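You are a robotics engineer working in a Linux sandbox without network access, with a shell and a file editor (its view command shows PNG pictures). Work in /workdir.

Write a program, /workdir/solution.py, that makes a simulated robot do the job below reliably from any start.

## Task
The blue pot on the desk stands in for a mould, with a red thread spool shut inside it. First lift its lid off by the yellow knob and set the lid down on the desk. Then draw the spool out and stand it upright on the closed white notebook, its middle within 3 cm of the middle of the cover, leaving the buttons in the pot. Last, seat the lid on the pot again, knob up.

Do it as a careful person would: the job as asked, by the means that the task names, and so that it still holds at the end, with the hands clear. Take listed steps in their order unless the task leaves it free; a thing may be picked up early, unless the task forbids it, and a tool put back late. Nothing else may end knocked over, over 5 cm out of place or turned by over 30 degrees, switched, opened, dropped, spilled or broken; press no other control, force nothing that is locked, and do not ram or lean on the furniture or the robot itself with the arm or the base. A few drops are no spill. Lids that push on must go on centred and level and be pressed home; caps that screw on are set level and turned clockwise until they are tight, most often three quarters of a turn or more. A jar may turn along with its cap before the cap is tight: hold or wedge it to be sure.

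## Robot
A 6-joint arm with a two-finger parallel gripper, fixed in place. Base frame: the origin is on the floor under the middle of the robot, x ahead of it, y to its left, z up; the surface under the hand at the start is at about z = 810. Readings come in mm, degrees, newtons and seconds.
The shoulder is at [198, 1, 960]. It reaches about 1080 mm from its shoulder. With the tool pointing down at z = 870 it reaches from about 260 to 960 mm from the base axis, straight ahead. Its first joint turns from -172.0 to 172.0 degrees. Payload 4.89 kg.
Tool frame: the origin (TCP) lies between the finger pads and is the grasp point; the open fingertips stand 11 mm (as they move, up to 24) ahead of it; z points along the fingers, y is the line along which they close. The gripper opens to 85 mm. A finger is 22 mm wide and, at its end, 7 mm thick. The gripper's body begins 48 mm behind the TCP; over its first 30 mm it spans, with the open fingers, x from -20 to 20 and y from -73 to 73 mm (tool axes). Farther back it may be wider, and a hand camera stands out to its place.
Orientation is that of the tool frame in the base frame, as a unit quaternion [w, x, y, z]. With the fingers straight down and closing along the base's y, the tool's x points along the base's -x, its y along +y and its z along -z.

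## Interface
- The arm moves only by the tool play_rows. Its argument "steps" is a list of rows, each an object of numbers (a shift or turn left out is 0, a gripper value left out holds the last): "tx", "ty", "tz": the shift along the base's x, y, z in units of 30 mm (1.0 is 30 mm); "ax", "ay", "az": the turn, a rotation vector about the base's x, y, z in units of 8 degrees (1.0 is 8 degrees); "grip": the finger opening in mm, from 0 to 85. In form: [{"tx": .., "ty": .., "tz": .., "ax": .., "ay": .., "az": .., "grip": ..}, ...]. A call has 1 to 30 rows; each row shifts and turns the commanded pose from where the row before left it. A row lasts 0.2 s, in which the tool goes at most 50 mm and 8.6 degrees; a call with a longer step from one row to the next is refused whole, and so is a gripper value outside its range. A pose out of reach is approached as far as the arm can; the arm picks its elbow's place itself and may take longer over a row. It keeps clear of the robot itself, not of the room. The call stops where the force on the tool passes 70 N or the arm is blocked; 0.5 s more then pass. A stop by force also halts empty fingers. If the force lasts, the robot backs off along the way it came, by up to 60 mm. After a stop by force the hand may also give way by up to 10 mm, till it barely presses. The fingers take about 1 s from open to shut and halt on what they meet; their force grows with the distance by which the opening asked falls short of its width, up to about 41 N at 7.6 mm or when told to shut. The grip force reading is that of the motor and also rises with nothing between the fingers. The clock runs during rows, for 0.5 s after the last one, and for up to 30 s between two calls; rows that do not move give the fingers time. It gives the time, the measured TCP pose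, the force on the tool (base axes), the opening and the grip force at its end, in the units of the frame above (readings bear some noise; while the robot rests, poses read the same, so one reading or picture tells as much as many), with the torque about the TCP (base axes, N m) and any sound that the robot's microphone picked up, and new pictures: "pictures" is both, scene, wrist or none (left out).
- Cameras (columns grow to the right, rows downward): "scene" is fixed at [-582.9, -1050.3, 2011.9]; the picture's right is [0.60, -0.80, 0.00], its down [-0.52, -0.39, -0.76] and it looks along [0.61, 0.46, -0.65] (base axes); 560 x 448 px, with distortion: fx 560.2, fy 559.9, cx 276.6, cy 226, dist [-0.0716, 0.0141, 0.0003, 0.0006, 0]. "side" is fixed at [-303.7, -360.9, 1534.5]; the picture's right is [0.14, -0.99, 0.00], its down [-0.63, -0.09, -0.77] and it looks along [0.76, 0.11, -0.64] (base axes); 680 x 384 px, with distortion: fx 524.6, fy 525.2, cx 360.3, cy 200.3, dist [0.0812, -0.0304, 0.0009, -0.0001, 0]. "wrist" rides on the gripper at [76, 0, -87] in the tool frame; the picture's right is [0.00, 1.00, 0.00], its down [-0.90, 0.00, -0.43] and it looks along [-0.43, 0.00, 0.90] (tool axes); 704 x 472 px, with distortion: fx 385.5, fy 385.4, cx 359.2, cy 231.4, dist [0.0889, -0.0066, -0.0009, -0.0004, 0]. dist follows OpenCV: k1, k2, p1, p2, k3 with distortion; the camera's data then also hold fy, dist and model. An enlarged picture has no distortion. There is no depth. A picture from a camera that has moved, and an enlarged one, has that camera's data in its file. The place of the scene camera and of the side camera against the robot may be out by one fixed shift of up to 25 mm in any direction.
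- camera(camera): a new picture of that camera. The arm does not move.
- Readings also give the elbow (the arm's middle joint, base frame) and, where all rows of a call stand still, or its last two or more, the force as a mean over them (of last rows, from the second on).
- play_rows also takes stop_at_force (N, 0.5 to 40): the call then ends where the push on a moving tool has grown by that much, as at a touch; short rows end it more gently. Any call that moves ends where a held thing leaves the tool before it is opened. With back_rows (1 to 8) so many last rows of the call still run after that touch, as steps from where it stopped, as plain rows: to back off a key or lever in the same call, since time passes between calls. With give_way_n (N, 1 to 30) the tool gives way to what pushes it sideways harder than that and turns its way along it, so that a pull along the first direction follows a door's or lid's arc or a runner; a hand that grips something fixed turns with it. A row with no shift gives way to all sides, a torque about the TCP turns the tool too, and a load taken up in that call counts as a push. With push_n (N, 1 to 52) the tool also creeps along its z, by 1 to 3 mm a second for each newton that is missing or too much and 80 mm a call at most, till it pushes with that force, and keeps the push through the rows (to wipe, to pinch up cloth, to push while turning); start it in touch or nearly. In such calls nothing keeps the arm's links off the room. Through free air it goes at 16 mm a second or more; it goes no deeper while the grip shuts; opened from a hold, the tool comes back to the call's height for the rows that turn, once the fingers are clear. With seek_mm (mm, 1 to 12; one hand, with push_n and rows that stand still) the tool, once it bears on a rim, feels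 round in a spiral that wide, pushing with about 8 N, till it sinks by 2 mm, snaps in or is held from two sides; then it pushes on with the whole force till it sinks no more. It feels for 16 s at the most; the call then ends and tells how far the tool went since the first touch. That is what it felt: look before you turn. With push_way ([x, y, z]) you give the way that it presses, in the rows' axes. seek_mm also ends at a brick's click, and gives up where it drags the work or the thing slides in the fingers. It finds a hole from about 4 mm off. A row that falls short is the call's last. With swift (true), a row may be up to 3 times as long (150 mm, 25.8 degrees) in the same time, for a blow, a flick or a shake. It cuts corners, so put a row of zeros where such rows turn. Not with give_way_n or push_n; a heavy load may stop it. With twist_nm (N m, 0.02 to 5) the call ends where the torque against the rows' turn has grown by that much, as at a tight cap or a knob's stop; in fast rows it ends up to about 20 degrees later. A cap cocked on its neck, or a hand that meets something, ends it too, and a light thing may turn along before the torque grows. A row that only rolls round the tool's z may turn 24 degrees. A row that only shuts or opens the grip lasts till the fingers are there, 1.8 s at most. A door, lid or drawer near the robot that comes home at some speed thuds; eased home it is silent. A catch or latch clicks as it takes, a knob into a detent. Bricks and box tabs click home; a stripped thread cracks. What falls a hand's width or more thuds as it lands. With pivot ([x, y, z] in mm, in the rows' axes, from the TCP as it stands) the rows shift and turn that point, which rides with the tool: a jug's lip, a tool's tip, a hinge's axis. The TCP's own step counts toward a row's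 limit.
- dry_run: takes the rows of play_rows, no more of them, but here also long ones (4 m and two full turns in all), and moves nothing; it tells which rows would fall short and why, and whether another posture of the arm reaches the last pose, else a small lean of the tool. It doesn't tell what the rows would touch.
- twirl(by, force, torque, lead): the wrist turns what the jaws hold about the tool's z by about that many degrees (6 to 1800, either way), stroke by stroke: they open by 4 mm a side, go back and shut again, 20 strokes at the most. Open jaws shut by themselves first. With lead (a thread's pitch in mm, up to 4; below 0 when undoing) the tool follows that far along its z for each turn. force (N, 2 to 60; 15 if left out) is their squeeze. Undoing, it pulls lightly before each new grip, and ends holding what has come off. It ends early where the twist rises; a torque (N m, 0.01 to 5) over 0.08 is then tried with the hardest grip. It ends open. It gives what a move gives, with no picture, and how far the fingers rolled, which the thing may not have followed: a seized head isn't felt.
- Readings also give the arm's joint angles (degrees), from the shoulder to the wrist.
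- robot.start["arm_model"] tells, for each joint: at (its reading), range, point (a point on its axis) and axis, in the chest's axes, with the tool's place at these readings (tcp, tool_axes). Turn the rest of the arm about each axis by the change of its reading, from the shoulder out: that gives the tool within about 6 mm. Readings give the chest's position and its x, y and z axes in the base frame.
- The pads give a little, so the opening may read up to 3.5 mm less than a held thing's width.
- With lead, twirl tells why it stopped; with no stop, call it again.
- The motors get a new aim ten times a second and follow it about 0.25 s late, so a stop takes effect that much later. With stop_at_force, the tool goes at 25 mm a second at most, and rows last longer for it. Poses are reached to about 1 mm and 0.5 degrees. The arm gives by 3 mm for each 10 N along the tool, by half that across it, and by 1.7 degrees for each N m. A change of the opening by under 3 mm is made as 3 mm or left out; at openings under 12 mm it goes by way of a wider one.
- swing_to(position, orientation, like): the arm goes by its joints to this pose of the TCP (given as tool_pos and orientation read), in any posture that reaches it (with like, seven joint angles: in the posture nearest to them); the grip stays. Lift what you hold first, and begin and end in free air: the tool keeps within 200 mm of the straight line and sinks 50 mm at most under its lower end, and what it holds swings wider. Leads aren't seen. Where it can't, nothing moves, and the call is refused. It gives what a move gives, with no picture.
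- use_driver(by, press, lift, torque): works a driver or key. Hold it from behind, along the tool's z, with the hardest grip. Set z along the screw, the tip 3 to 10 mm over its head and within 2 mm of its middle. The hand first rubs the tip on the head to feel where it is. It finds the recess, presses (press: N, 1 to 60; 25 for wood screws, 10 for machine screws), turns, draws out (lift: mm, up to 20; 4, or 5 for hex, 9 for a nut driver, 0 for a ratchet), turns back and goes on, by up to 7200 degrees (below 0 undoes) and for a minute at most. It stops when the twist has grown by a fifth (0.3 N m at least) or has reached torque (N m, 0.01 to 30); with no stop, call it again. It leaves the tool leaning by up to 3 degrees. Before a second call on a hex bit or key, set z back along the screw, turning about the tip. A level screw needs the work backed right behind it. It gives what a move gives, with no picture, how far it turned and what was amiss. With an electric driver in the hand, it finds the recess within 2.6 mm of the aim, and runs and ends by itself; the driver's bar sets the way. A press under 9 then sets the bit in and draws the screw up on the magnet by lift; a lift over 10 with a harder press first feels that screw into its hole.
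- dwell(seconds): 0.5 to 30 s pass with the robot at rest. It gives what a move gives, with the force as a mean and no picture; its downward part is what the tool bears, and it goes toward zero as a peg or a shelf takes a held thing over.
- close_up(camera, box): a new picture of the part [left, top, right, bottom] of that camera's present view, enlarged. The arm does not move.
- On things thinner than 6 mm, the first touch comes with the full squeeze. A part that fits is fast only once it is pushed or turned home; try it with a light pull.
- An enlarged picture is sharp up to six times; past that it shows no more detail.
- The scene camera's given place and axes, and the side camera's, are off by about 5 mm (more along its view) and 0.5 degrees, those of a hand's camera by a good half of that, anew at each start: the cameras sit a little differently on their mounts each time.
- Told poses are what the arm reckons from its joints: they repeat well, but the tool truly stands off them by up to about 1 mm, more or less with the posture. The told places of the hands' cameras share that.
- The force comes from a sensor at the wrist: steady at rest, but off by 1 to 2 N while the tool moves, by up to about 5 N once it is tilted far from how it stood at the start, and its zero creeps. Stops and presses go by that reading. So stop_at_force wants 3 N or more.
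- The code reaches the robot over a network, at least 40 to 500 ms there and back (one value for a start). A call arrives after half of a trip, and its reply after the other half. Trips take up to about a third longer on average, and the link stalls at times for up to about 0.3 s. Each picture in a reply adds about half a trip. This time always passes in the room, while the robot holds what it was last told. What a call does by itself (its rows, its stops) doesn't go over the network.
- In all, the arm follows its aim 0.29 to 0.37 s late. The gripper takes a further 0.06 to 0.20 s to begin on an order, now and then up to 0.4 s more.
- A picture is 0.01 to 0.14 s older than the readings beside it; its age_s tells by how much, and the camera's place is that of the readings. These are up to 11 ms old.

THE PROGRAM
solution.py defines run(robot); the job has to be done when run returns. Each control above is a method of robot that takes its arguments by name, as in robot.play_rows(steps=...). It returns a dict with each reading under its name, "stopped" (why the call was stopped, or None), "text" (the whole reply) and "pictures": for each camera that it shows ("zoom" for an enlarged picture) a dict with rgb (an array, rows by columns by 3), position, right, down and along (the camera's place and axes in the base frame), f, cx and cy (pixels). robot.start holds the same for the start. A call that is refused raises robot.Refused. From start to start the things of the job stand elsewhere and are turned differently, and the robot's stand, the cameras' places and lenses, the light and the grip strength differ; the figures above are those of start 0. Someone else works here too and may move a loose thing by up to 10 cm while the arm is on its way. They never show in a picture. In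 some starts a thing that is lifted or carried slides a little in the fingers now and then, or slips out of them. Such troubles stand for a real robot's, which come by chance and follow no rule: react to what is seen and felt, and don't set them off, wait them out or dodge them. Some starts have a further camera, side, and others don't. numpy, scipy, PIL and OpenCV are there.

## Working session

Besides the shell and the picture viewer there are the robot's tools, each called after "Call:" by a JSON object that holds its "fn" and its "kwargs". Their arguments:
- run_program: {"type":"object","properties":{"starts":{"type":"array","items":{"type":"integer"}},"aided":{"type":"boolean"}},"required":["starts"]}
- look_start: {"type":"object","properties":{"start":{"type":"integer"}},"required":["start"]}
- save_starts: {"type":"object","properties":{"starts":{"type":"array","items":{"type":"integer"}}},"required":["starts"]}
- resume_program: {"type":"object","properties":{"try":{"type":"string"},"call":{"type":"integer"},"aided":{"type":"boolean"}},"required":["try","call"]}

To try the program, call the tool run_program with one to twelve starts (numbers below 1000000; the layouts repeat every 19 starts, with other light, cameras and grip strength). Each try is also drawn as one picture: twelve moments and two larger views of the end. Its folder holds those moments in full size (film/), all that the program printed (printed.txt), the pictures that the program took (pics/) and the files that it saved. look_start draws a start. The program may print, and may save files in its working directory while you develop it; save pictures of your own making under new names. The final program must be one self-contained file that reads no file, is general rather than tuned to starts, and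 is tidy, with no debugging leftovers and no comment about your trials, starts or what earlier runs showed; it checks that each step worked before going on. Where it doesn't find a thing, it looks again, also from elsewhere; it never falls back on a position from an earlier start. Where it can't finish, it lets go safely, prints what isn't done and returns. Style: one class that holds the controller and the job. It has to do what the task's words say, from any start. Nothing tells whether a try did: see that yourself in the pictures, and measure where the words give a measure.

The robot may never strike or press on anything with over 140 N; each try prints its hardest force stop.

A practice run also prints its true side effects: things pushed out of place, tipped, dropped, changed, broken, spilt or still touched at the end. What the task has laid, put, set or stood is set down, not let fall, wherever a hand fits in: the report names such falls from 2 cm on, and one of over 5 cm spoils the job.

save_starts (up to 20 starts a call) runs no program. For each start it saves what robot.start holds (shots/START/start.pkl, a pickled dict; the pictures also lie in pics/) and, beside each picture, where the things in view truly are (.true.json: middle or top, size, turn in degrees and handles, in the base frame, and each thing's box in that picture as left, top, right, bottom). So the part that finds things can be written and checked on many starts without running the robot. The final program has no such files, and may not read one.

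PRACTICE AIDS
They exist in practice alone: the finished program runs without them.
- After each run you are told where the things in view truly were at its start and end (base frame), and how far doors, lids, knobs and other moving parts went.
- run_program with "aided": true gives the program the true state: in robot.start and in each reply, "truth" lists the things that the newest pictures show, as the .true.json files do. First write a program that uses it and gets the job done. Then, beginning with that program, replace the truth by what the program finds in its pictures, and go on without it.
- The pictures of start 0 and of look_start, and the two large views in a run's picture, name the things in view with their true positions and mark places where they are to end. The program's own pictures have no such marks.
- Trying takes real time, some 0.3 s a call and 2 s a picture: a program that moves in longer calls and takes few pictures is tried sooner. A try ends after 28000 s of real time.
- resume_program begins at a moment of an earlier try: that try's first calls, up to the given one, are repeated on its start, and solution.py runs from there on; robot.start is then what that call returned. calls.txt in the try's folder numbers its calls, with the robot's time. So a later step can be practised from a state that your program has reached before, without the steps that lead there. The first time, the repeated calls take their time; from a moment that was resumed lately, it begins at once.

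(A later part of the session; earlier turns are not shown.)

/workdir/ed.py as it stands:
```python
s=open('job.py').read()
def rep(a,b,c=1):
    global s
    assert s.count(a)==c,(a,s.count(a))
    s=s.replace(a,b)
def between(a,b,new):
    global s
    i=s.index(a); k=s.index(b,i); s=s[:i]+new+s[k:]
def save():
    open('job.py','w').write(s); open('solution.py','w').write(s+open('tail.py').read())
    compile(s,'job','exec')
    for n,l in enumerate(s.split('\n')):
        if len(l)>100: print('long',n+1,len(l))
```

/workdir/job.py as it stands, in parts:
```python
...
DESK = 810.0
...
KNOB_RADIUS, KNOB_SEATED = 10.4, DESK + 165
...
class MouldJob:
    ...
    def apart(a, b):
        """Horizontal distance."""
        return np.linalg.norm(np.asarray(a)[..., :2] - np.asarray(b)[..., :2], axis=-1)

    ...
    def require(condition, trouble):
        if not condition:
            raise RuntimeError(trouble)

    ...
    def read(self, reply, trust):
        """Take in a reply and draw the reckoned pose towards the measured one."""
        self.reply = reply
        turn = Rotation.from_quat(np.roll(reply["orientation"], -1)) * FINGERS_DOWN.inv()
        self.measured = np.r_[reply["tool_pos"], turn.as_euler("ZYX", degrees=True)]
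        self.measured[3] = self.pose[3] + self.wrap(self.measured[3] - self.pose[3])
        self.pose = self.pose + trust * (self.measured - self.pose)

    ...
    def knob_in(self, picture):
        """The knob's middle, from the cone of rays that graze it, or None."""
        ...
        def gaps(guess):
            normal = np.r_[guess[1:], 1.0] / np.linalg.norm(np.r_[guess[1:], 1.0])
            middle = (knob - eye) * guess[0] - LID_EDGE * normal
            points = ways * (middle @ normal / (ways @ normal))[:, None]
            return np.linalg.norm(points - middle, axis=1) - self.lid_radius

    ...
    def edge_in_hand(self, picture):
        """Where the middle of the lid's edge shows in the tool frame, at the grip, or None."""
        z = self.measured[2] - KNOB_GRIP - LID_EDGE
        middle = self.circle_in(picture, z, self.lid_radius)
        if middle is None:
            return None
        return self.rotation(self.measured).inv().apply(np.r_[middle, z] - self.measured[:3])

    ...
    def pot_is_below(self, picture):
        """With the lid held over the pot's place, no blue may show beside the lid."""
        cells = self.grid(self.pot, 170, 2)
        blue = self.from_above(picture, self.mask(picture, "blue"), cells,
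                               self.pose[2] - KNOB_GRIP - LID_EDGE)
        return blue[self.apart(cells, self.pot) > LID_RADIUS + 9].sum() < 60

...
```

```bash
cd /workdir && cat > p7.py <<'EOF'
from ed import rep, between, save
rep('''        if np.mean(np.abs(gaps(best)) < 1.5) < 0.25:
            return None
        return eye + (knob - eye) * best[0], np.degrees(np.arctan(np.hypot(*best[1:])))
''','''        place, tilt = eye + (knob - eye) * best[0], np.degrees(np.arctan(np.hypot(*best[1:])))
        plausible = DESK + 15 < place[2] < KNOB_SEATED + 20 and tilt < 35
        return (place, tilt) if plausible and np.mean(np.abs(gaps(best)) < 1.5) > 0.25 else None
''')
rep('''        """The knob's place and the lid's tilt, from the knob's ray and the lid's edge."""
''','''        """The knob's place and the lid's tilt, from the knob's ray and the lid's edge, or None."""
''')
rep('''        knob, edge = self.knob_in(picture), self.edge_in_hand(picture)
        self.require(knob is not None and edge is not None
''','''        knob, edge = self.knob_in(picture), self.edge_in_hand(picture)
        self.require(knob is not None
''')
rep('''        if edge is None or self.apart(edge, edge_at_rest) > 7 or not self.pot_is_below(picture):
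''','''        if (edge is None or edge_at_rest is None or self.apart(edge, edge_at_rest) > 7
                or not self.pot_is_below(picture)):
''')
save()
EOF
python3 p7.py; cp job.py solution.py; python3 -m pyflakes job.py 2>&1 | head; cat > res2.py <<'EOF'
import sys,glob
for d in sorted(glob.glob(f'runs/{sys.argv[1]}*')): print(d, open(d+'/printed.txt').read().strip().replace('\n',' | ')[:300])
EOF
```

```text
python3.13: No module named pyflakes
```

Call:
{"fn": "run_program", "kwargs": {"starts": [100,101,102,103,104,105,106,107,108,109,112,114]}}

```text
start 100: the program ran to its end; ended at 144 s after 72 calls; force stops 0; side effects: none; picture: runs/022_start100/film.png
truly, at the start (base frame, mm): pot lid middle [515.0, -390.0, 960.0], turned -135.0 degrees; wall desk top top [689.0, -124.0, 810.0], turned -135.0 degrees; notebook middle [467.0, -279.0, 819.0], turned -67.0 degrees; pot middle [515.0, -390.0, 875.0], turned -135.0 degrees; crumpled tissue middle [354.0, -432.0, 957.0], turned -125.0 degrees; notebook cover middle [468.0, -282.0, 828.0], turned to -0.0 degrees (shut 0.0, open 170.0); remote power key middle [409.0, -211.0, 829.0], slid to -0.0 (shut 0.0, open 2.0); remote plus key middle [396.0, -230.0, 829.0], slid to -0.0 (shut 0.0, open 2.0); water bottle middle [576.0, -372.0, 1491.0], turned -75.0 degrees; remote minus key middle [385.0, -212.0, 829.0], slid to -0.0 (shut 0.0, open 2.0); remote control middle [402.0, -215.0, 819.0], turned -60.0 degrees; swab box lid middle [525.0, -80.0, 837.0], turned -147.0 degrees; crumpled tissue middle [385.0, -499.0, 945.0], turned -161.0 degrees; crumpled tissue middle [378.0, -457.0, 904.0], turned -131.0 degrees; lip balm middle [617.0, -144.0, 817.0], turned -147.0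 degrees; swab box middle [525.0, -80.0, 822.0], turned -147.0 degrees
truly, at the end (base frame, mm): pot lid middle [515.0, -390.0, 960.0], turned -135.0 degrees; wall desk top top [689.0, -124.0, 810.0], turned -135.0 degrees; thread spool middle [467.0, -279.0, 850.0], turned -123.0 degrees; notebook middle [467.0, -279.0, 819.0], turned -67.0 degrees; pot middle [515.0, -390.0, 875.0], turned -135.0 degrees; crumpled tissue middle [354.0, -432.0, 957.0], turned -125.0 degrees; crumpled tissue middle [378.0, -457.0, 904.0], turned -131.0 degrees; crumpled tissue middle [385.0, -499.0, 945.0], turned -161.0 degrees; remote plus key middle [396.0, -230.0, 829.0], slid to -0.0 (shut 0.0, open 2.0); notebook cover middle [468.0, -282.0, 828.0], turned to -0.0 degrees (shut 0.0, open 170.0); remote minus key middle [385.0, -212.0, 829.0], slid to -0.0 (shut 0.0, open 2.0); remote power key middle [409.0, -211.0, 829.0], slid to -0.0 (shut 0.0, open 2.0); desk bin middle [367.0, -463.0, 882.0], turned -127.0 degrees; remote control middle [402.0, -215.0, 819.0], turned -60.0 degrees; crumpled tissue middle [367.0, -461.0, 847.0], turned -135.0 degrees; swab box lid middle [525.0, -80.0, 837.0], turned -147.0 degrees
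truly, parts that move: notebook cover turns from 0 (shut) to 170 (open) degrees: -0 at the start, -0 to -0 on the way, -0 at the end; remote power key slides from 0 (shut) to 2 (open) mm: -0 at the start, -0 to -0 on the way, -0 at the end; remote plus key slides from 0 (shut) to 2 (open) mm: -0 at the start, -0 to -0 on the way, -0 at the end; remote minus key slides from 0 (shut) to 2 (open) mm: -0 at the start, -0 to -0 on the way, -0 at the end; right desk drawer slides from 0 (shut) to 290 (open) mm: 0 at the start, 0 to 0 on the way, 0 at the end; left desk drawer slides from 0 (shut) to 290 (open) mm: 0 at the start, 0 to 0 on the way, 0 at the end
Done: the spool stands on the notebook and the lid is seated.

start 101: the program ran to its end; ended at 158 s after 72 calls; force stops 0; side effects: none; picture: runs/022_start101/film.png
truly, at the start (base frame, mm): pot lid middle [444.0, -390.0, 960.0], turned -135.0 degrees; wall desk top top [619.0, -124.0, 810.0], turned -135.0 degrees; notebook middle [396.0, -279.0, 819.0], turned -67.0 degrees; pot middle [444.0, -390.0, 875.0], turned -135.0 degrees; water bottle middle [505.0, -372.0, 1491.0], turned -75.0 degrees; crumpled tissue middle [284.0, -432.0, 957.0], turned -125.0 degrees; remote power key middle [338.0, -211.0, 829.0], slid to -0.0 (shut 0.0, open 2.0); swab box lid middle [455.0, -80.0, 837.0], turned -147.0 degrees; notebook cover middle [397.0, -282.0, 828.0], turned to -0.0 degrees (shut 0.0, open 170.0); remote plus key middle [325.0, -230.0, 829.0], slid to -0.0 (shut 0.0, open 2.0); remote minus key middle [314.0, -212.0, 829.0], slid to -0.0 (shut 0.0, open 2.0); remote control middle [331.0, -215.0, 819.0], turned -60.0 degrees; swab box middle [455.0, -80.0, 822.0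], turned -147.0 degrees; lip balm middle [546.0, -144.0, 817.0], turned -147.0 degrees; crumpled tissue middle [314.0, -499.0, 945.0], turned -161.0 degrees; crumpled tissue middle [307.0, -457.0, 904.0], turned -131.0 degrees
truly, at the end (base frame, mm): pot lid middle [443.0, -390.0, 960.0], turned -139.0 degrees; wall desk top top [619.0, -124.0, 810.0], turned -135.0 degrees; thread spool middle [397.0, -279.0, 850.0], turned -141.0 degrees; notebook middle [396.0, -279.0, 819.0], turned -67.0 degrees; pot middle [444.0, -390.0, 875.0], turned -135.0 degrees; crumpled tissue middle [284.0, -432.0, 957.0], turned -125.0 degrees; crumpled tissue middle [307.0, -457.0, 904.0], turned -131.0 degrees; crumpled tissue middle [314.0, -499.0, 945.0], turned -161.0 degrees; remote plus key middle [325.0, -230.0, 829.0], slid to -0.0 (shut 0.0, open 2.0); notebook cover middle [397.0, -282.0, 828.0], turned to -0.0 degrees (shut 0.0, open 170.0); remote minus key middle [314.0, -212.0, 829.0], slid to -0.0 (shut 0.0, open 2.0); remote power key middle [338.0, -211.0, 829.0], slid to -0.0 (shut 0.0, open 2.0); desk bin middle [296.0, -463.0, 882.0], turned -127.0 degrees; remote control middle [331.0, -215.0, 819.0], turned -60.0 degrees; crumpled tissue middle [297.0, -461.0, 847.0], turned -135.0 degrees; swab box lid middle [455.0, -80.0, 837.0], turned -147.0 degrees
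truly, parts that move: remote power key slides from 0 (shut) to 2 (open) mm: -0 at the start, -0 to -0 on the way, -0 at the end; notebook cover turns from 0 (shut) to 170 (open) degrees: -0 at the start, -0 to -0 on the way, -0 at the end; remote plus key slides from 0 (shut) to 2 (open) mm: -0 at the start, -0 to -0 on the way, -0 at the end; remote minus key slides from 0 (shut) to 2 (open) mm: -0 at the start, -0 to -0 on the way, -0 at the end; right desk drawer slides from 0 (shut) to 290 (open) mm: 0 at the start, 0 to 0 on the way, 0 at the end; left desk drawer slides from 0 (shut) to 290 (open) mm: 0 at the start, 0 to 0 on the way, 0 at the end
Done: the spool stands on the notebook and the lid is seated.

start 102: the program ran to its end; ended at 158 s after 72 calls; force stops 0; side effects: none; picture: runs/022_start102/film.png
truly, at the start (base frame, mm): pot lid middle [409.0, -426.0, 960.0], turned -135.0 degrees; wall desk top top [583.0, -159.0, 810.0], turned -135.0 degrees; notebook middle [360.0, -315.0, 819.0], turned -67.0 degrees; pot middle [409.0, -426.0, 875.0], turned -135.0 degrees; swab box lid middle [419.0, -115.0, 837.0], turned -147.0 degrees; lip balm middle [511.0, -180.0, 817.0], turned -147.0 degrees; swab box middle [419.0, -115.0, 822.0], turned -147.0 degrees; notebook cover middle [361.0, -317.0, 828.0], turned to -0.0 degrees (shut 0.0, open 170.0); remote power key middle [303.0, -246.0, 829.0], slid to -0.0 (shut 0.0, open 2.0); crumpled tissue middle [248.0, -468.0, 957.0], turned -125.0 degrees; remote plus key middle [290.0, -266.0, 829.0], slid to -0.0 (shut 0.0, open 2.0); remote minus key middle [279.0, -248.0, 829.0], slid to -0.0 (shut 0.0, open 2.0); remote control middle [296.0, -250.0, 819.0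], turned -60.0 degrees; crumpled tissue middle [279.0, -535.0, 945.0], turned -161.0 degrees; light switch middle [890.0, -157.0, 1193.0], turned to 5.0 degrees (shut -5.0, open 5.0); crumpled tissue middle [272.0, -492.0, 904.0], turned -131.0 degrees
truly, at the end (base frame, mm): pot lid middle [408.0, -426.0, 960.0], turned -139.0 degrees; wall desk top top [583.0, -159.0, 810.0], turned -135.0 degrees; thread spool middle [362.0, -317.0, 850.0], turned -129.0 degrees; notebook middle [360.0, -315.0, 819.0], turned -67.0 degrees; pot middle [409.0, -425.0, 875.0], turned -135.0 degrees; crumpled tissue middle [248.0, -468.0, 957.0], turned -125.0 degrees; crumpled tissue middle [272.0, -492.0, 904.0], turned -131.0 degrees; crumpled tissue middle [279.0, -535.0, 945.0], turned -161.0 degrees; remote plus key middle [290.0, -266.0, 829.0], slid to -0.0 (shut 0.0, open 2.0); notebook cover middle [361.0, -317.0, 828.0], turned to -0.0 degrees (shut 0.0, open 170.0); remote minus key middle [279.0, -248.0, 829.0], slid to -0.0 (shut 0.0, open 2.0); remote power key middle [303.0, -246.0, 829.0], slid to -0.0 (shut 0.0, open 2.0); desk bin middle [261.0, -498.0, 882.0], turned -127.0 degrees; remote control middle [296.0, -250.0, 819.0], turned -60.0 degrees; crumpled tissue middle [261.0, -497.0, 847.0], turned -135.0 degrees; swab box lid middle [419.0, -115.0, 837.0], turned -147.0 degrees
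truly, parts that move: notebook cover turns from 0 (shut) to 170 (open) degrees: -0 at the start, -0 to -0 on the way, -0 at the end; remote power key slides from 0 (shut) to 2 (open) mm: -0 at the start, -0 to -0 on the way, -0 at the end; remote plus key slides from 0 (shut) to 2 (open) mm: -0 at the start, -0 to -0 on the way, -0 at the end; remote minus key slides from 0 (shut) to 2 (open) mm: -0 at the start, -0 to -0 on the way, -0 at the end; light switch turns from -5 (shut) to 5 (open) degrees: 5 at the start, 5 to 5 on the way, 5 at the end; right desk drawer slides from 0 (shut) to 290 (open) mm: 0 at the start, 0 to 0 on the way, 0 at the end; left desk drawer slides from 0 (shut) to 290 (open) mm: 0 at the start, 0 to 0 on the way, 0 at the end
Done: the spool stands on the notebook and the lid is seated.

start 103: the program ran to its end; ended at 1127 s after 383 calls; force stops 0; side effects: thread red tipped; picture: runs/022_start103/film.png
truly, at the start (base frame, mm): pot lid middle [515.0, -390.0, 960.0], turned -135.0 degrees; wall desk top top [689.0, -124.0, 810.0], turned -135.0 degrees; notebook middle [467.0, -279.0, 819.0], turned -67.0 degrees; pot middle [515.0, -390.0, 875.0], turned -135.0 degrees; water bottle middle [576.0, -372.0, 1491.0], turned -75.0 degrees; crumpled tissue middle [354.0, -432.0, 957.0], turned -125.0 degrees; notebook cover middle [468.0, -282.0, 828.0], turned to -0.0 degrees (shut 0.0, open 170.0); remote power key middle [409.0, -211.0, 829.0], slid to -0.0 (shut 0.0, open 2.0); remote plus key middle [396.0, -230.0, 829.0], slid to -0.0 (shut 0.0, open 2.0); remote minus key middle [385.0, -212.0, 829.0], slid to -0.0 (shut 0.0, open 2.0); crumpled tissue middle [385.0, -499.0, 945.0], turned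 -161.0 degrees; remote control middle [402.0, -215.0, 819.0], turned -60.0 degrees; swab box lid middle [525.0, -80.0, 837.0], turned -147.0 degrees; crumpled tissue middle [378.0, -457.0, 904.0], turned -131.0 degrees; lip balm middle [617.0, -144.0, 817.0], turned -147.0 degrees; swab box middle [525.0, -80.0, 822.0], turned -147.0 degrees
truly, at the end (base frame, mm): pot lid middle [687.0, -275.0, 835.0], turned -136.0 degrees; wall desk top top [689.0, -124.0, 810.0], turned -135.0 degrees; thread spool middle [820.0, -22.0, 824.0], turned -45.0 degrees; notebook middle [467.0, -279.0, 819.0], turned -67.0 degrees; pot middle [515.0, -390.0, 875.0], turned -135.0 degrees; phone charger middle [905.0, 20.0, 825.0], turned -141.0 degrees; mid-length used cotton swab middle [738.0, 55.0, 812.0], turned -19.0 degrees; short used cotton swab middle [809.0, 97.0, 812.0], turned -107.0 degrees; long used cotton swab middle [831.0, 118.0, 812.0], turned -99.0 degrees; short used cotton swab middle [716.0, 112.0, 812.0], turned -116.0 degrees; memory stick middle [1014.0, -32.0, 814.0], turned -143.0 degrees; lip balm middle [617.0, -144.0, 817.0], turned -147.0 degrees; swab box lid middle [525.0, -80.0, 837.0], turned -147.0 degrees; swab box middle [525.0, -80.0, 822.0], turned -147.0 degrees
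truly, parts that move: notebook cover turns from 0 (shut) to 170 (open) degrees: -0 at the start, -0 to -0 on the way, -0 at the end; remote power key slides from 0 (shut) to 2 (open) mm: -0 at the start, -0 to -0 on the way, -0 at the end; remote plus key slides from 0 (shut) to 2 (open) mm: -0 at the start, -0 to -0 on the way, -0 at the end; remote minus key slides from 0 (shut) to 2 (open) mm: -0 at the start, -0 to -0 on the way, -0 at the end; left desk drawer slides from 0 (shut) to 290 (open) mm: 0 at the start, 0 to 0 on the way, 0 at the end
stand spool: a move ended early (stopped in row 10: the held thing left the tool; the commanded pose is now the measured one)
stand spool: the spool is no longer where it was
stand spool: a move ended early (None)
stand spool: a move ended early (None)
stand spool: a move ended early (None)
stand spool: a move ended early (None)
stand spool: a move ended early (None)
stand spool: a move ended early (None)
stand spool: a move ended early (None)
stand spool: a move ended early (None)
stand spool: a move ended early (None)
stand spool: a move ended early (None)
Not done: standing the spool on the notebook, seating the lid

start 104: the program ran to its end; ended at 368 s after 177 calls; force stops 0; side effects: none; picture: runs/022_start104/film.png
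truly, at the start (base frame, mm): pot lid middle [444.0, -390.0, 960.0], turned -135.0 degrees; wall desk top top [619.0, -124.0, 810.0], turned -135.0 degrees; notebook middle [396.0, -279.0, 819.0], turned -67.0 degrees; pot middle [444.0, -390.0, 875.0], turned -135.0 degrees; notebook cover middle [397.0, -282.0, 828.0], turned to -0.0 degrees (shut 0.0, open 170.0); remote power key middle [338.0, -211.0, 829.0], slid to -0.0 (shut 0.0, open 2.0); remote plus key middle [325.0, -230.0, 829.0], slid to -0.0 (shut 0.0, open 2.0); remote minus key middle [314.0, -212.0, 829.0], slid to -0.0 (shut 0.0, open 2.0); crumpled tissue middle [284.0, -432.0, 957.0], turned -125.0 degrees; swab box lid middle [455.0, -80.0, 837.0], turned -147.0 degrees; remote control middle [331.0, -215.0, 819.0], turned -60.0 degrees; swab box middle [455.0, -80.0, 822.0], turned -147.0 degrees; lip balm middle [546.0, -144.0, 817.0], turned -147.0 degrees; crumpled tissue middle [307.0, -457.0, 904.0], turned -131.0 degrees; crumpled tissue middle [314.0, -499.0, 945.0], turned -161.0 degrees; desk bin middle [296.0, -463.0, 882.0], turned -127.0 degrees
truly, at the end (base frame, mm): pot lid middle [445.0, -389.0, 960.0], turned -139.0 degrees; wall desk top top [619.0, -124.0, 810.0], turned -135.0 degrees; thread spool middle [394.0, -278.0, 850.0], turned -128.0 degrees; notebook middle [396.0, -279.0, 819.0], turned -67.0 degrees; pot middle [444.0, -389.0, 875.0], turned -135.0 degrees; crumpled tissue middle [284.0, -432.0, 957.0], turned -125.0 degrees; crumpled tissue middle [307.0, -457.0, 904.0], turned -131.0 degrees; crumpled tissue middle [314.0, -499.0, 945.0], turned -161.0 degrees; remote plus key middle [325.0, -230.0, 829.0], slid to -0.0 (shut 0.0, open 2.0); notebook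 cover middle [397.0, -282.0, 828.0], turned to -0.0 degrees (shut 0.0, open 170.0); remote minus key middle [314.0, -212.0, 829.0], slid to -0.0 (shut 0.0, open 2.0); remote power key middle [338.0, -211.0, 829.0], slid to -0.0 (shut 0.0, open 2.0); remote control middle [331.0, -215.0, 819.0], turned -60.0 degrees; desk bin middle [296.0, -463.0, 882.0], turned -127.0 degrees; crumpled tissue middle [297.0, -461.0, 847.0], turned -135.0 degrees; swab box lid middle [455.0, -80.0, 837.0], turned -147.0 degrees
truly, parts that move: notebook cover turns from 0 (shut) to 170 (open) degrees: -0 at the start, -0 to -0 on the way, -0 at the end; remote power key slides from 0 (shut) to 2 (open) mm: -0 at the start, -0 to -0 on the way, -0 at the end; remote plus key slides from 0 (shut) to 2 (open) mm: -0 at the start, -0 to -0 on the way, -0 at the end; remote minus key slides from 0 (shut) to 2 (open) mm: -0 at the start, -0 to -0 on the way, -0 at the end; right desk drawer slides from 0 (shut) to 290 (open) mm: 0 at the start, 0 to 0 on the way, 0 at the end; light switch turns from -5 (shut) to 5 (open) degrees: 5 at the start, 5 to 5 on the way, 5 at the end; left desk drawer slides from 0 (shut) to 290 (open) mm: 0 at the start, 0 to 0 on the way, 0 at the end
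stand spool: a move ended early (stopped in row 11: the held thing left the tool; the commanded pose is now the measured one)
stand spool: the spool is no longer where it was
close pot: the lid is not seated
close pot: the lid is not seated
Done: the spool stands on the notebook and the lid is seated.

start 105: the program ran to its end; ended at 161 s after 73 calls; force stops 0; side effects: none; picture: runs/022_start105/film.png
truly, at the start (base frame, mm): pot lid middle [409.0, -426.0, 960.0], turned -135.0 degrees; wall desk top top [583.0, -159.0, 810.0], turned -135.0 degrees; notebook middle [360.0, -315.0, 819.0], turned -67.0 degrees; pot middle [409.0, -426.0, 875.0], turned -135.0 degrees; swab box lid middle [419.0, -115.0, 837.0], turned -147.0 degrees; lip balm middle [511.0, -180.0, 817.0], turned -147.0 degrees; swab box middle [419.0, -115.0, 822.0], turned -147.0 degrees; notebook cover middle [361.0, -317.0, 828.0], turned to -0.0 degrees (shut 0.0, open 170.0); remote power key middle [303.0, -246.0, 829.0], slid to -0.0 (shut 0.0, open 2.0); remote plus key middle [290.0, -266.0, 829.0], slid to -0.0 (shut 0.0, open 2.0); remote minus key middle [279.0, -248.0, 829.0], slid to -0.0 (shut 0.0, open 2.0); remote control middle [296.0, -250.0, 819.0], turned -60.0 degrees; water bottle middle [470.0, -407.0, 1491.0], turned -75.0 degrees; crumpled tissue middle [248.0, -468.0, 957.0], turned -125.0 degrees; mid-length used cotton swab middle [631.0, 19.0, 812.0], turned -19.0 degrees; short used cotton swab middle [610.0, 76.0, 812.0], turned -116.0 degrees
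truly, at the end (base frame, mm): pot lid middle [407.0, -424.0, 960.0], turned -135.0 degrees; wall desk top top [583.0, -159.0, 810.0], turned -135.0 degrees; thread spool middle [358.0, -315.0, 850.0], turned -141.0 degrees; notebook middle [360.0, -315.0, 819.0], turned -67.0 degrees; pot middle [408.0, -425.0, 875.0], turned -135.0 degrees; crumpled tissue middle [248.0, -468.0, 957.0], turned -125.0 degrees; crumpled tissue middle [272.0, -492.0, 904.0], turned -131.0 degrees; crumpled tissue middle [279.0, -535.0, 945.0], turned -161.0 degrees; remote plus key middle [290.0, -266.0, 829.0], slid to -0.0 (shut 0.0, open 2.0); notebook cover middle [361.0, -317.0, 828.0], turned to -0.0 degrees (shut 0.0, open 170.0); remote minus key middle [279.0, -248.0, 829.0], slid to -0.0 (shut 0.0, open 2.0); remote power key middle [303.0, -246.0, 829.0], slid to -0.0 (shut 0.0, open 2.0); remote control middle [296.0, -250.0, 819.0], turned -60.0 degrees; desk bin middle [261.0, -498.0, 882.0], turned -127.0 degrees; crumpled tissue middle [261.0, -497.0, 847.0], turned -135.0 degrees; swab box lid middle [419.0, -115.0, 837.0], turned -147.0 degrees
truly, parts that move: notebook cover turns from 0 (shut) to 170 (open) degrees: -0 at the start, -0 to -0 on the way, -0 at the end; remote power key slides from 0 (shut) to 2 (open) mm: -0 at the start, -0 to -0 on the way, -0 at the end; remote plus key slides from 0 (shut) to 2 (open) mm: -0 at the start, -0 to -0 on the way, -0 at the end; remote minus key slides from 0 (shut) to 2 (open) mm: -0 at the start, -0 to -0 on the way, -0 at the end; right desk drawer slides from 0 (shut) to 290 (open) mm: 0 at the start, 0 to 0 on the way, 0 at the end
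Done: the spool stands on the notebook and the lid is seated.

start 106: the program ran to its end; ended at 144 s after 73 calls; force stops 0; side effects: none; picture: runs/022_start106/film.png
truly, at the start (base frame, mm): pot lid middle [515.0, -390.0, 960.0], turned -135.0 degrees; wall desk top top [689.0, -124.0, 810.0], turned -135.0 degrees; notebook middle [467.0, -279.0, 819.0], turned -67.0 degrees; pot middle [515.0, -390.0, 875.0], turned -135.0 degrees; swab box lid middle [525.0, -80.0, 837.0], turned -147.0 degrees; swab box middle [525.0, -80.0, 822.0], turned -147.0 degrees; lip balm middle [617.0, -144.0, 817.0], turned -147.0 degrees; mid-length used cotton swab middle [738.0, 55.0, 812.0], turned -19.0 degrees; short used cotton swab middle [716.0, 112.0, 812.0], turned -116.0 degrees; remote power key middle [409.0, -211.0, 829.0], slid to -0.0 (shut 0.0, open 2.0); remote minus key middle [385.0, -212.0, 829.0], slid to -0.0 (shut 0.0, open 2.0); remote control middle [402.0, -215.0, 819.0], turned -60.0 degrees; remote plus key middle [396.0, -230.0, 829.0], slid to -0.0 (shut 0.0, open 2.0); notebook cover middle [468.0, -282.0, 828.0], turned to -0.0 degrees (shut 0.0, open 170.0); short used cotton swab middle [809.0, 97.0, 812.0], turned -107.0 degrees; long used cotton swab middle [831.0, 118.0, 812.0], turned -99.0 degrees
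truly, at the end (base frame, mm): pot lid middle [514.0, -390.0, 960.0], turned -135.0 degrees; wall desk top top [689.0, -124.0, 810.0], turned -135.0 degrees; thread spool middle [466.0, -279.0, 850.0], turned -141.0 degrees; notebook middle [467.0, -279.0, 819.0], turned -67.0 degrees; pot middle [514.0, -390.0, 875.0], turned -135.0 degrees; crumpled tissue middle [354.0, -432.0, 957.0], turned -125.0 degrees; crumpled tissue middle [378.0, -457.0, 904.0], turned -131.0 degrees; crumpled tissue middle [385.0, -499.0, 945.0], turned -161.0 degrees; remote plus key middle [396.0, -230.0, 829.0], slid to -0.0 (shut 0.0, open 2.0); notebook cover middle [468.0, -282.0, 828.0], turned to -0.0 degrees (shut 0.0, open 170.0); remote minus key middle [385.0, -212.0, 829.0], slid to -0.0 (shut 0.0, open 2.0); remote power key middle [409.0, -211.0, 829.0], slid to -0.0 (shut 0.0, open 2.0); desk bin middle [367.0, -463.0, 882.0], turned -127.0 degrees; remote control middle [402.0, -215.0, 819.0], turned -60.0 degrees; swab box lid middle [525.0, -80.0, 837.0], turned -147.0 degrees; right desk drawer middle [431.0, -266.0, 707.0], slid to 0.0 (shut 0.0, open 290.0)
truly, parts that move: remote power key slides from 0 (shut) to 2 (open) mm: -0 at the start, -0 to -0 on the way, -0 at the end; remote minus key slides from 0 (shut) to 2 (open) mm: -0 at the start, -0 to -0 on the way, -0 at the end; remote plus key slides from 0 (shut) to 2 (open) mm: -0 at the start, -0 to -0 on the way, -0 at the end; notebook cover turns from 0 (shut) to 170 (open) degrees: -0 at the start, -0 to -0 on the way, -0 at the end; right desk drawer slides from 0 (shut) to 290 (open) mm: 0 at the start, 0 to 0 on the way, 0 at the end; light switch turns from -5 (shut) to 5 (open) degrees: 5 at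 the start, 5 to 5 on the way, 5 at the end; left desk drawer slides from 0 (shut) to 290 (open) mm: 0 at the start, 0 to 0 on the way, 0 at the end
Done: the spool stands on the notebook and the lid is seated.

start 107: the program ran to its end; ended at 149 s after 74 calls; force stops 0; side effects: none; picture: runs/022_start107/film.png
truly, at the start (base frame, mm): pot lid middle [444.0, -390.0, 960.0], turned -135.0 degrees; wall desk top top [619.0, -124.0, 810.0], turned -135.0 degrees; notebook middle [396.0, -279.0, 819.0], turned -67.0 degrees; pot middle [444.0, -390.0, 875.0], turned -135.0 degrees; swab box lid middle [455.0, -80.0, 837.0], turned -147.0 degrees; swab box middle [455.0, -80.0, 822.0], turned -147.0 degrees; lip balm middle [546.0, -144.0, 817.0], turned -147.0 degrees; remote power key middle [338.0, -211.0, 829.0], slid to -0.0 (shut 0.0, open 2.0); notebook cover middle [397.0, -282.0, 828.0], turned to -0.0 degrees (shut 0.0, open 170.0); remote minus key middle [314.0, -212.0, 829.0], slid to -0.0 (shut 0.0, open 2.0); remote plus key middle [325.0, -230.0, 829.0], slid to -0.0 (shut 0.0, open 2.0); remote control middle [331.0, -215.0, 819.0], turned -60.0 degrees; crumpled tissue middle [284.0, -432.0, 957.0], turned -125.0 degrees; crumpled tissue middle [307.0, -457.0, 904.0], turned -131.0 degrees; crumpled tissue middle [314.0, -499.0, 945.0], turned -161.0 degrees
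truly, at the end (base frame, mm): pot lid middle [443.0, -390.0, 960.0], turned -135.0 degrees; wall desk top top [619.0, -124.0, 810.0], turned -135.0 degrees; thread spool middle [373.0, -298.0, 850.0], turned -96.0 degrees; notebook middle [371.0, -297.0, 819.0], turned -68.0 degrees; pot middle [444.0, -390.0, 875.0], turned -135.0 degrees; crumpled tissue middle [284.0, -432.0, 957.0], turned -125.0 degrees; crumpled tissue middle [307.0, -457.0, 904.0], turned -131.0 degrees; crumpled tissue middle [314.0, -499.0, 945.0], turned -161.0 degrees; desk bin middle [296.0, -463.0, 882.0], turned -127.0 degrees; notebook cover middle [372.0, -299.0, 828.0], turned to -0.0 degrees (shut 0.0, open 170.0); remote plus key middle [325.0, -230.0, 829.0], slid to -0.0 (shut 0.0, open 2.0); remote minus key middle [314.0, -212.0, 829.0], slid to -0.0 (shut 0.0, open 2.0); remote power key middle [338.0, -211.0, 829.0], slid to -0.0 (shut 0.0, open 2.0); crumpled tissue middle [297.0, -461.0, 847.0], turned -135.0 degrees; remote control middle [331.0, -215.0, 819.0], turned -60.0 degrees; right desk drawer middle [360.0, -266.0, 707.0], slid to 0.0 (shut 0.0, open 290.0)
truly, parts that move: remote power key slides from 0 (shut) to 2 (open) mm: -0 at the start, -0 to -0 on the way, -0 at the end; notebook cover turns from 0 (shut) to 170 (open) degrees: -0 at the start, -0 to -0 on the way, -0 at the end; remote minus key slides from 0 (shut) to 2 (open) mm: -0 at the start, -0 to -0 on the way, -0 at the end; remote plus key slides from 0 (shut) to 2 (open) mm: -0 at the start, -0 to -0 on the way, -0 at the end; right desk drawer slides from 0 (shut) to 290 (open) mm: 0 at the start, 0 to 0 on the way, 0 at the end; left desk drawer slides from 0 (shut) to 290 (open) mm: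 0 at the start, 0 to 0 on the way, 0 at the end
Done: the spool stands on the notebook and the lid is seated.

start 108: the program ran to its end; ended at 146 s after 72 calls; force stops 0; side effects: none; picture: runs/022_start108/film.png
truly, at the start (base frame, mm): pot lid middle [409.0, -426.0, 960.0], turned -135.0 degrees; wall desk top top [583.0, -159.0, 810.0], turned -135.0 degrees; notebook middle [360.0, -315.0, 819.0], turned -67.0 degrees; pot middle [409.0, -426.0, 875.0], turned -135.0 degrees; crumpled tissue middle [248.0, -468.0, 957.0], turned -125.0 degrees; crumpled tissue middle [279.0, -535.0, 945.0], turned -161.0 degrees; crumpled tissue middle [272.0, -492.0, 904.0], turned -131.0 degrees; desk bin middle [261.0, -498.0, 882.0], turned -127.0 degrees; crumpled tissue middle [261.0, -497.0, 847.0], turned -135.0 degrees; remote plus key middle [290.0, -266.0, 829.0], slid to -0.0 (shut 0.0, open 2.0)
truly, at the end (base frame, mm): pot lid middle [407.0, -425.0, 960.0], turned -131.0 degrees; wall desk top top [583.0, -159.0, 810.0], turned -135.0 degrees; thread spool middle [362.0, -316.0, 850.0], turned -129.0 degrees; notebook middle [360.0, -315.0, 819.0], turned -67.0 degrees; pot middle [409.0, -425.0, 875.0], turned -135.0 degrees; crumpled tissue middle [248.0, -468.0, 957.0], turned -125.0 degrees; crumpled tissue middle [272.0, -492.0, 904.0], turned -131.0 degrees; crumpled tissue middle [279.0, -535.0, 945.0], turned -161.0 degrees; remote plus key middle [290.0, -266.0, 829.0], slid to -0.0 (shut 0.0, open 2.0); notebook cover middle [361.0, -317.0, 828.0], turned to -0.0 degrees (shut 0.0, open 170.0); remote minus key middle [279.0, -248.0, 829.0], slid to -0.0 (shut 0.0, open 2.0); remote power key middle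 [303.0, -246.0, 829.0], slid to -0.0 (shut 0.0, open 2.0); remote control middle [296.0, -250.0, 819.0], turned -60.0 degrees; desk bin middle [261.0, -498.0, 882.0], turned -127.0 degrees; swab box lid middle [419.0, -115.0, 837.0], turned -147.0 degrees; swab box middle [419.0, -115.0, 822.0], turned -147.0 degrees
truly, parts that move: remote plus key slides from 0 (shut) to 2 (open) mm: -0 at the start, -0 to -0 on the way, -0 at the end; notebook cover turns from 0 (shut) to 170 (open) degrees: -0 at the start, -0 to -0 on the way, -0 at the end; remote power key slides from 0 (shut) to 2 (open) mm: -0 at the start, -0 to -0 on the way, -0 at the end; remote minus key slides from 0 (shut) to 2 (open) mm: -0 at the start, -0 to -0 on the way, -0 at the end; right desk drawer slides from 0 (shut) to 290 (open) mm: 0 at the start, 0 to 0 on the way, 0 at the end; left desk drawer slides from 0 (shut) to 290 (open) mm: 0 at the start, 0 to 0 on the way, 0 at the end
Done: the spool stands on the notebook and the lid is seated.

start 109: the program ran to its end; ended at 158 s after 73 calls; force stops 0; side effects: none; picture: runs/022_start109/film.png
truly, at the start (base frame, mm): pot lid middle [515.0, -390.0, 960.0], turned -135.0 degrees; wall desk top top [689.0, -124.0, 810.0], turned -135.0 degrees; notebook middle [467.0, -279.0, 819.0], turned -67.0 degrees; pot middle [515.0, -390.0, 875.0], turned -135.0 degrees; swab box lid middle [525.0, -80.0, 837.0], turned -147.0 degrees; swab box middle [525.0, -80.0, 822.0], turned -147.0 degrees; lip balm middle [617.0, -144.0, 817.0], turned -147.0 degrees; remote power key middle [409.0, -211.0, 829.0], slid to -0.0 (shut 0.0, open 2.0); remote minus key middle [385.0, -212.0, 829.0], slid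 to -0.0 (shut 0.0, open 2.0); notebook cover middle [468.0, -282.0, 828.0], turned to -0.0 degrees (shut 0.0, open 170.0); remote plus key middle [396.0, -230.0, 829.0], slid to -0.0 (shut 0.0, open 2.0); remote control middle [402.0, -215.0, 819.0], turned -60.0 degrees; crumpled tissue middle [354.0, -432.0, 957.0], turned -125.0 degrees; water bottle middle [576.0, -372.0, 1491.0], turned -75.0 degrees; mid-length used cotton swab middle [738.0, 55.0, 812.0], turned -19.0 degrees; crumpled tissue middle [378.0, -457.0, 904.0], turned -131.0 degrees
truly, at the end (base frame, mm): pot lid middle [515.0, -391.0, 960.0], turned -135.0 degrees; wall desk top top [689.0, -124.0, 810.0], turned -135.0 degrees; thread spool middle [465.0, -280.0, 850.0], turned -142.0 degrees; notebook middle [467.0, -279.0, 819.0], turned -67.0 degrees; pot middle [516.0, -390.0, 875.0], turned -135.0 degrees; crumpled tissue middle [354.0, -432.0, 957.0], turned -125.0 degrees; crumpled tissue middle [378.0, -457.0, 904.0], turned -131.0 degrees; crumpled tissue middle [385.0, -499.0, 945.0], turned -161.0 degrees; remote plus key middle [396.0, -230.0, 829.0], slid to -0.0 (shut 0.0, open 2.0); notebook cover middle [468.0, -282.0, 828.0], turned to -0.0 degrees (shut 0.0, open 170.0); remote minus key middle [385.0, -212.0, 829.0], slid to -0.0 (shut 0.0, open 2.0); remote power key middle [409.0, -211.0, 829.0], slid to -0.0 (shut 0.0, open 2.0); remote control middle [402.0, -215.0, 819.0], turned -60.0 degrees; desk bin middle [367.0, -463.0, 882.0], turned -127.0 degrees; crumpled tissue middle [367.0, -461.0, 847.0], turned -135.0 degrees; swab box lid middle [525.0, -80.0, 837.0], turned -147.0 degrees
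truly, parts that move: remote power key slides from 0 (shut) to 2 (open) mm: -0 at the start, -0 to -0 on the way, -0 at the end; remote minus key slides from 0 (shut) to 2 (open) mm: -0 at the start, -0 to -0 on the way, -0 at the end; notebook cover turns from 0 (shut) to 170 (open) degrees: -0 at the start, -0 to -0 on the way, -0 at the end; remote plus key slides from 0 (shut) to 2 (open) mm: -0 at the start, -0 to -0 on the way, -0 at the end
Done: the spool stands on the notebook and the lid is seated.

start 112: the program ran to its end; ended at 141 s after 74 calls; force stops 0; side effects: none; picture: runs/022_start112/film.png
truly, at the start (base frame, mm): pot lid middle [412.0, 740.0, 960.0], turned 0.0 degrees; wall desk top top [100.0, 675.0, 810.0], turned 0.0 degrees; notebook middle [368.0, 628.0, 819.0], turned 68.0 degrees; pot middle [412.0, 740.0, 875.0], turned 0.0 degrees; mid-length used cotton swab middle [-60.0, 583.0, 812.0], turned 116.0 degrees; swab box lid middle [185.0, 528.0, 837.0], turned -12.0 degrees; light switch middle [-118.0, 890.0, 1193.0], turned to 5.0 degrees (shut -5.0, open 5.0); short used cotton swab middle [-85.0, 527.0, 812.0], turned 19.0 degrees; lip balm middle [166.0, 638.0, 817.0], turned -12.0 degrees; swab box middle [185.0, 528.0, 822.0], turned -12.0 degrees; short used cotton swab middle [-141.0, 603.0, 812.0], turned 28.0 degrees; long used cotton swab middle [-171.0, 604.0, 812.0], turned 36.0 degrees; phone charger middle [-154.0, 726.0, 825.0], turned -6.0 degrees
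truly, at the end (base frame, mm): pot lid middle [411.0, 740.0, 960.0], turned 1.0 degrees; wall desk top top [100.0, 675.0, 810.0], turned 0.0 degrees; thread spool middle [368.0, 627.0, 850.0], turned -13.0 degrees; notebook middle [368.0, 628.0, 819.0], turned 68.0 degrees; pot middle [412.0, 740.0, 875.0], turned 0.0 degrees; crumpled tissue middle [555.0, 656.0, 957.0], turned 10.0 degrees; crumpled tissue middle [556.0, 690.0, 904.0], turned 4.0 degrees; crumpled tissue middle [581.0, 725.0, 945.0], turned -26.0 degrees; remote plus key middle [383.0, 543.0, 829.0], slid to -0.0 (shut 0.0, open 2.0); notebook cover middle [369.0, 630.0, 828.0], turned to -0.0 degrees (shut 0.0, open 170.0); remote minus key middle [378.0, 522.0, 829.0], slid to -0.0 (shut 0.0, open 2.0); remote power key middle [360.0, 538.0, 829.0], slid to -0.0 (shut 0.0, open 2.0); desk bin middle [568.0, 687.0, 882.0], turned 8.0 degrees; remote control middle [368.0, 536.0, 819.0], turned 75.0 degrees; crumpled tissue middle [567.0, 686.0, 847.0], turned 0.0 degrees; swab box lid middle [185.0, 528.0, 837.0], turned -12.0 degrees
truly, parts that move: light switch turns from -5 (shut) to 5 (open) degrees: 5 at the start, 5 to 5 on the way, 5 at the end; notebook cover turns from 0 (shut) to 170 (open) degrees: -0 at the start, -0 to -0 on the way, -0 at the end; remote power key slides from 0 (shut) to 2 (open) mm: -0 at the start, -0 to -0 on the way, -0 at the end; remote plus key slides from 0 (shut) to 2 (open) mm: -0 at the start, -0 to -0 on the way, -0 at the end; remote minus key slides from 0 (shut) to 2 (open) mm: -0 at the start, -0 to -0 on the way, -0 at the end; right desk drawer slides from 0 (shut) to 290 (open) mm: 0 at the start, 0 to 0 on the way, 0 at the end; left desk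 drawer slides from 0 (shut) to 290 (open) mm: 0 at the start, 0 to 0 on the way, 0 at the end
Done: the spool stands on the notebook and the lid is seated.

start 114: the program ran to its end; ended at 169 s after 74 calls; force stops 0; side effects: none; picture: runs/022_start114/film.png
truly, at the start (base frame, mm): pot lid middle [444.0, -390.0, 960.0], turned -135.0 degrees; wall desk top top [619.0, -124.0, 810.0], turned -135.0 degrees; notebook middle [538.0, -283.0, 819.0], turned -129.0 degrees; pot middle [444.0, -390.0, 875.0], turned -135.0 degrees; swab box lid middle [455.0, -80.0, 837.0], turned -147.0 degrees; remote power key middle [338.0, -211.0, 829.0], slid to -0.0 (shut 0.0, open 2.0); remote plus key middle [325.0, -230.0, 829.0], slid to -0.0 (shut 0.0, open 2.0); remote minus key middle [314.0, -212.0, 829.0], slid to -0.0 (shut 0.0, open 2.0); water bottle middle [505.0, -372.0, 1491.0], turned -75.0 degrees; crumpled tissue middle [284.0, -432.0, 957.0], turned -125.0 degrees; swab box middle [455.0, -80.0, 822.0], turned -147.0 degrees; remote control middle [331.0, -215.0, 819.0], turned -60.0 degrees; lip balm middle [546.0, -144.0, 817.0], turned -147.0 degrees; notebook cover middle [537.0, -285.0, 828.0], turned to -0.0 degrees (shut 0.0, open 170.0); crumpled tissue middle [307.0, -457.0, 904.0], turned -131.0 degrees; crumpled tissue middle [314.0, -499.0, 945.0], turned -161.0 degrees
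truly, at the end (base frame, mm): pot lid middle [444.0, -389.0, 960.0], turned -138.0 degrees; wall desk top top [619.0, -124.0, 810.0], turned -135.0 degrees; thread spool middle [538.0, -282.0, 850.0], turned -137.0 degrees; notebook middle [538.0, -283.0, 819.0], turned -129.0 degrees; pot middle [444.0, -390.0, 875.0], turned -135.0 degrees; notebook cover middle [537.0, -285.0, 828.0], turned to -0.0 degrees (shut 0.0, open 170.0); crumpled tissue middle [284.0, -432.0, 957.0], turned -125.0 degrees; crumpled tissue middle [307.0, -457.0, 904.0], turned -131.0 degrees; crumpled tissue middle [314.0, -499.0, 945.0], turned -161.0 degrees; remote power key middle [338.0, -211.0, 829.0], slid to -0.0 (shut 0.0, open 2.0); remote plus key middle [325.0, -230.0, 829.0], slid to -0.0 (shut 0.0, open 2.0); remote control middle [331.0, -215.0, 819.0], turned -60.0 degrees; remote minus key middle [314.0, -212.0, 829.0], slid to -0.0 (shut 0.0, open 2.0); lip balm middle [546.0, -144.0, 817.0], turned -147.0 degrees; desk bin middle [296.0, -463.0, 882.0], turned -127.0 degrees; swab box lid middle [455.0, -80.0, 837.0], turned -147.0 degrees
truly, parts that move: remote power key slides from 0 (shut) to 2 (open) mm: -0 at the start, -0 to -0 on the way, -0 at the end; remote plus key slides from 0 (shut) to 2 (open) mm: -0 at the start, -0 to -0 on the way, -0 at the end; remote minus key slides from 0 (shut) to 2 (open) mm: -0 at the start, -0 to -0 on the way, -0 at the end; notebook cover turns from 0 (shut) to 170 (open) degrees: -0 at the start, -0 to -0 on the way, -0 at the end; right desk drawer slides from 0 (shut) to 290 (open) mm: 0 at the start, 0 to 0 on the way, 0 at the end; left desk drawer slides from 0 (shut) to 290 (open) mm: 0 at the start, 0 to 0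 on the way, 0 at the end
Done: the spool stands on the notebook and the lid is seated.
```

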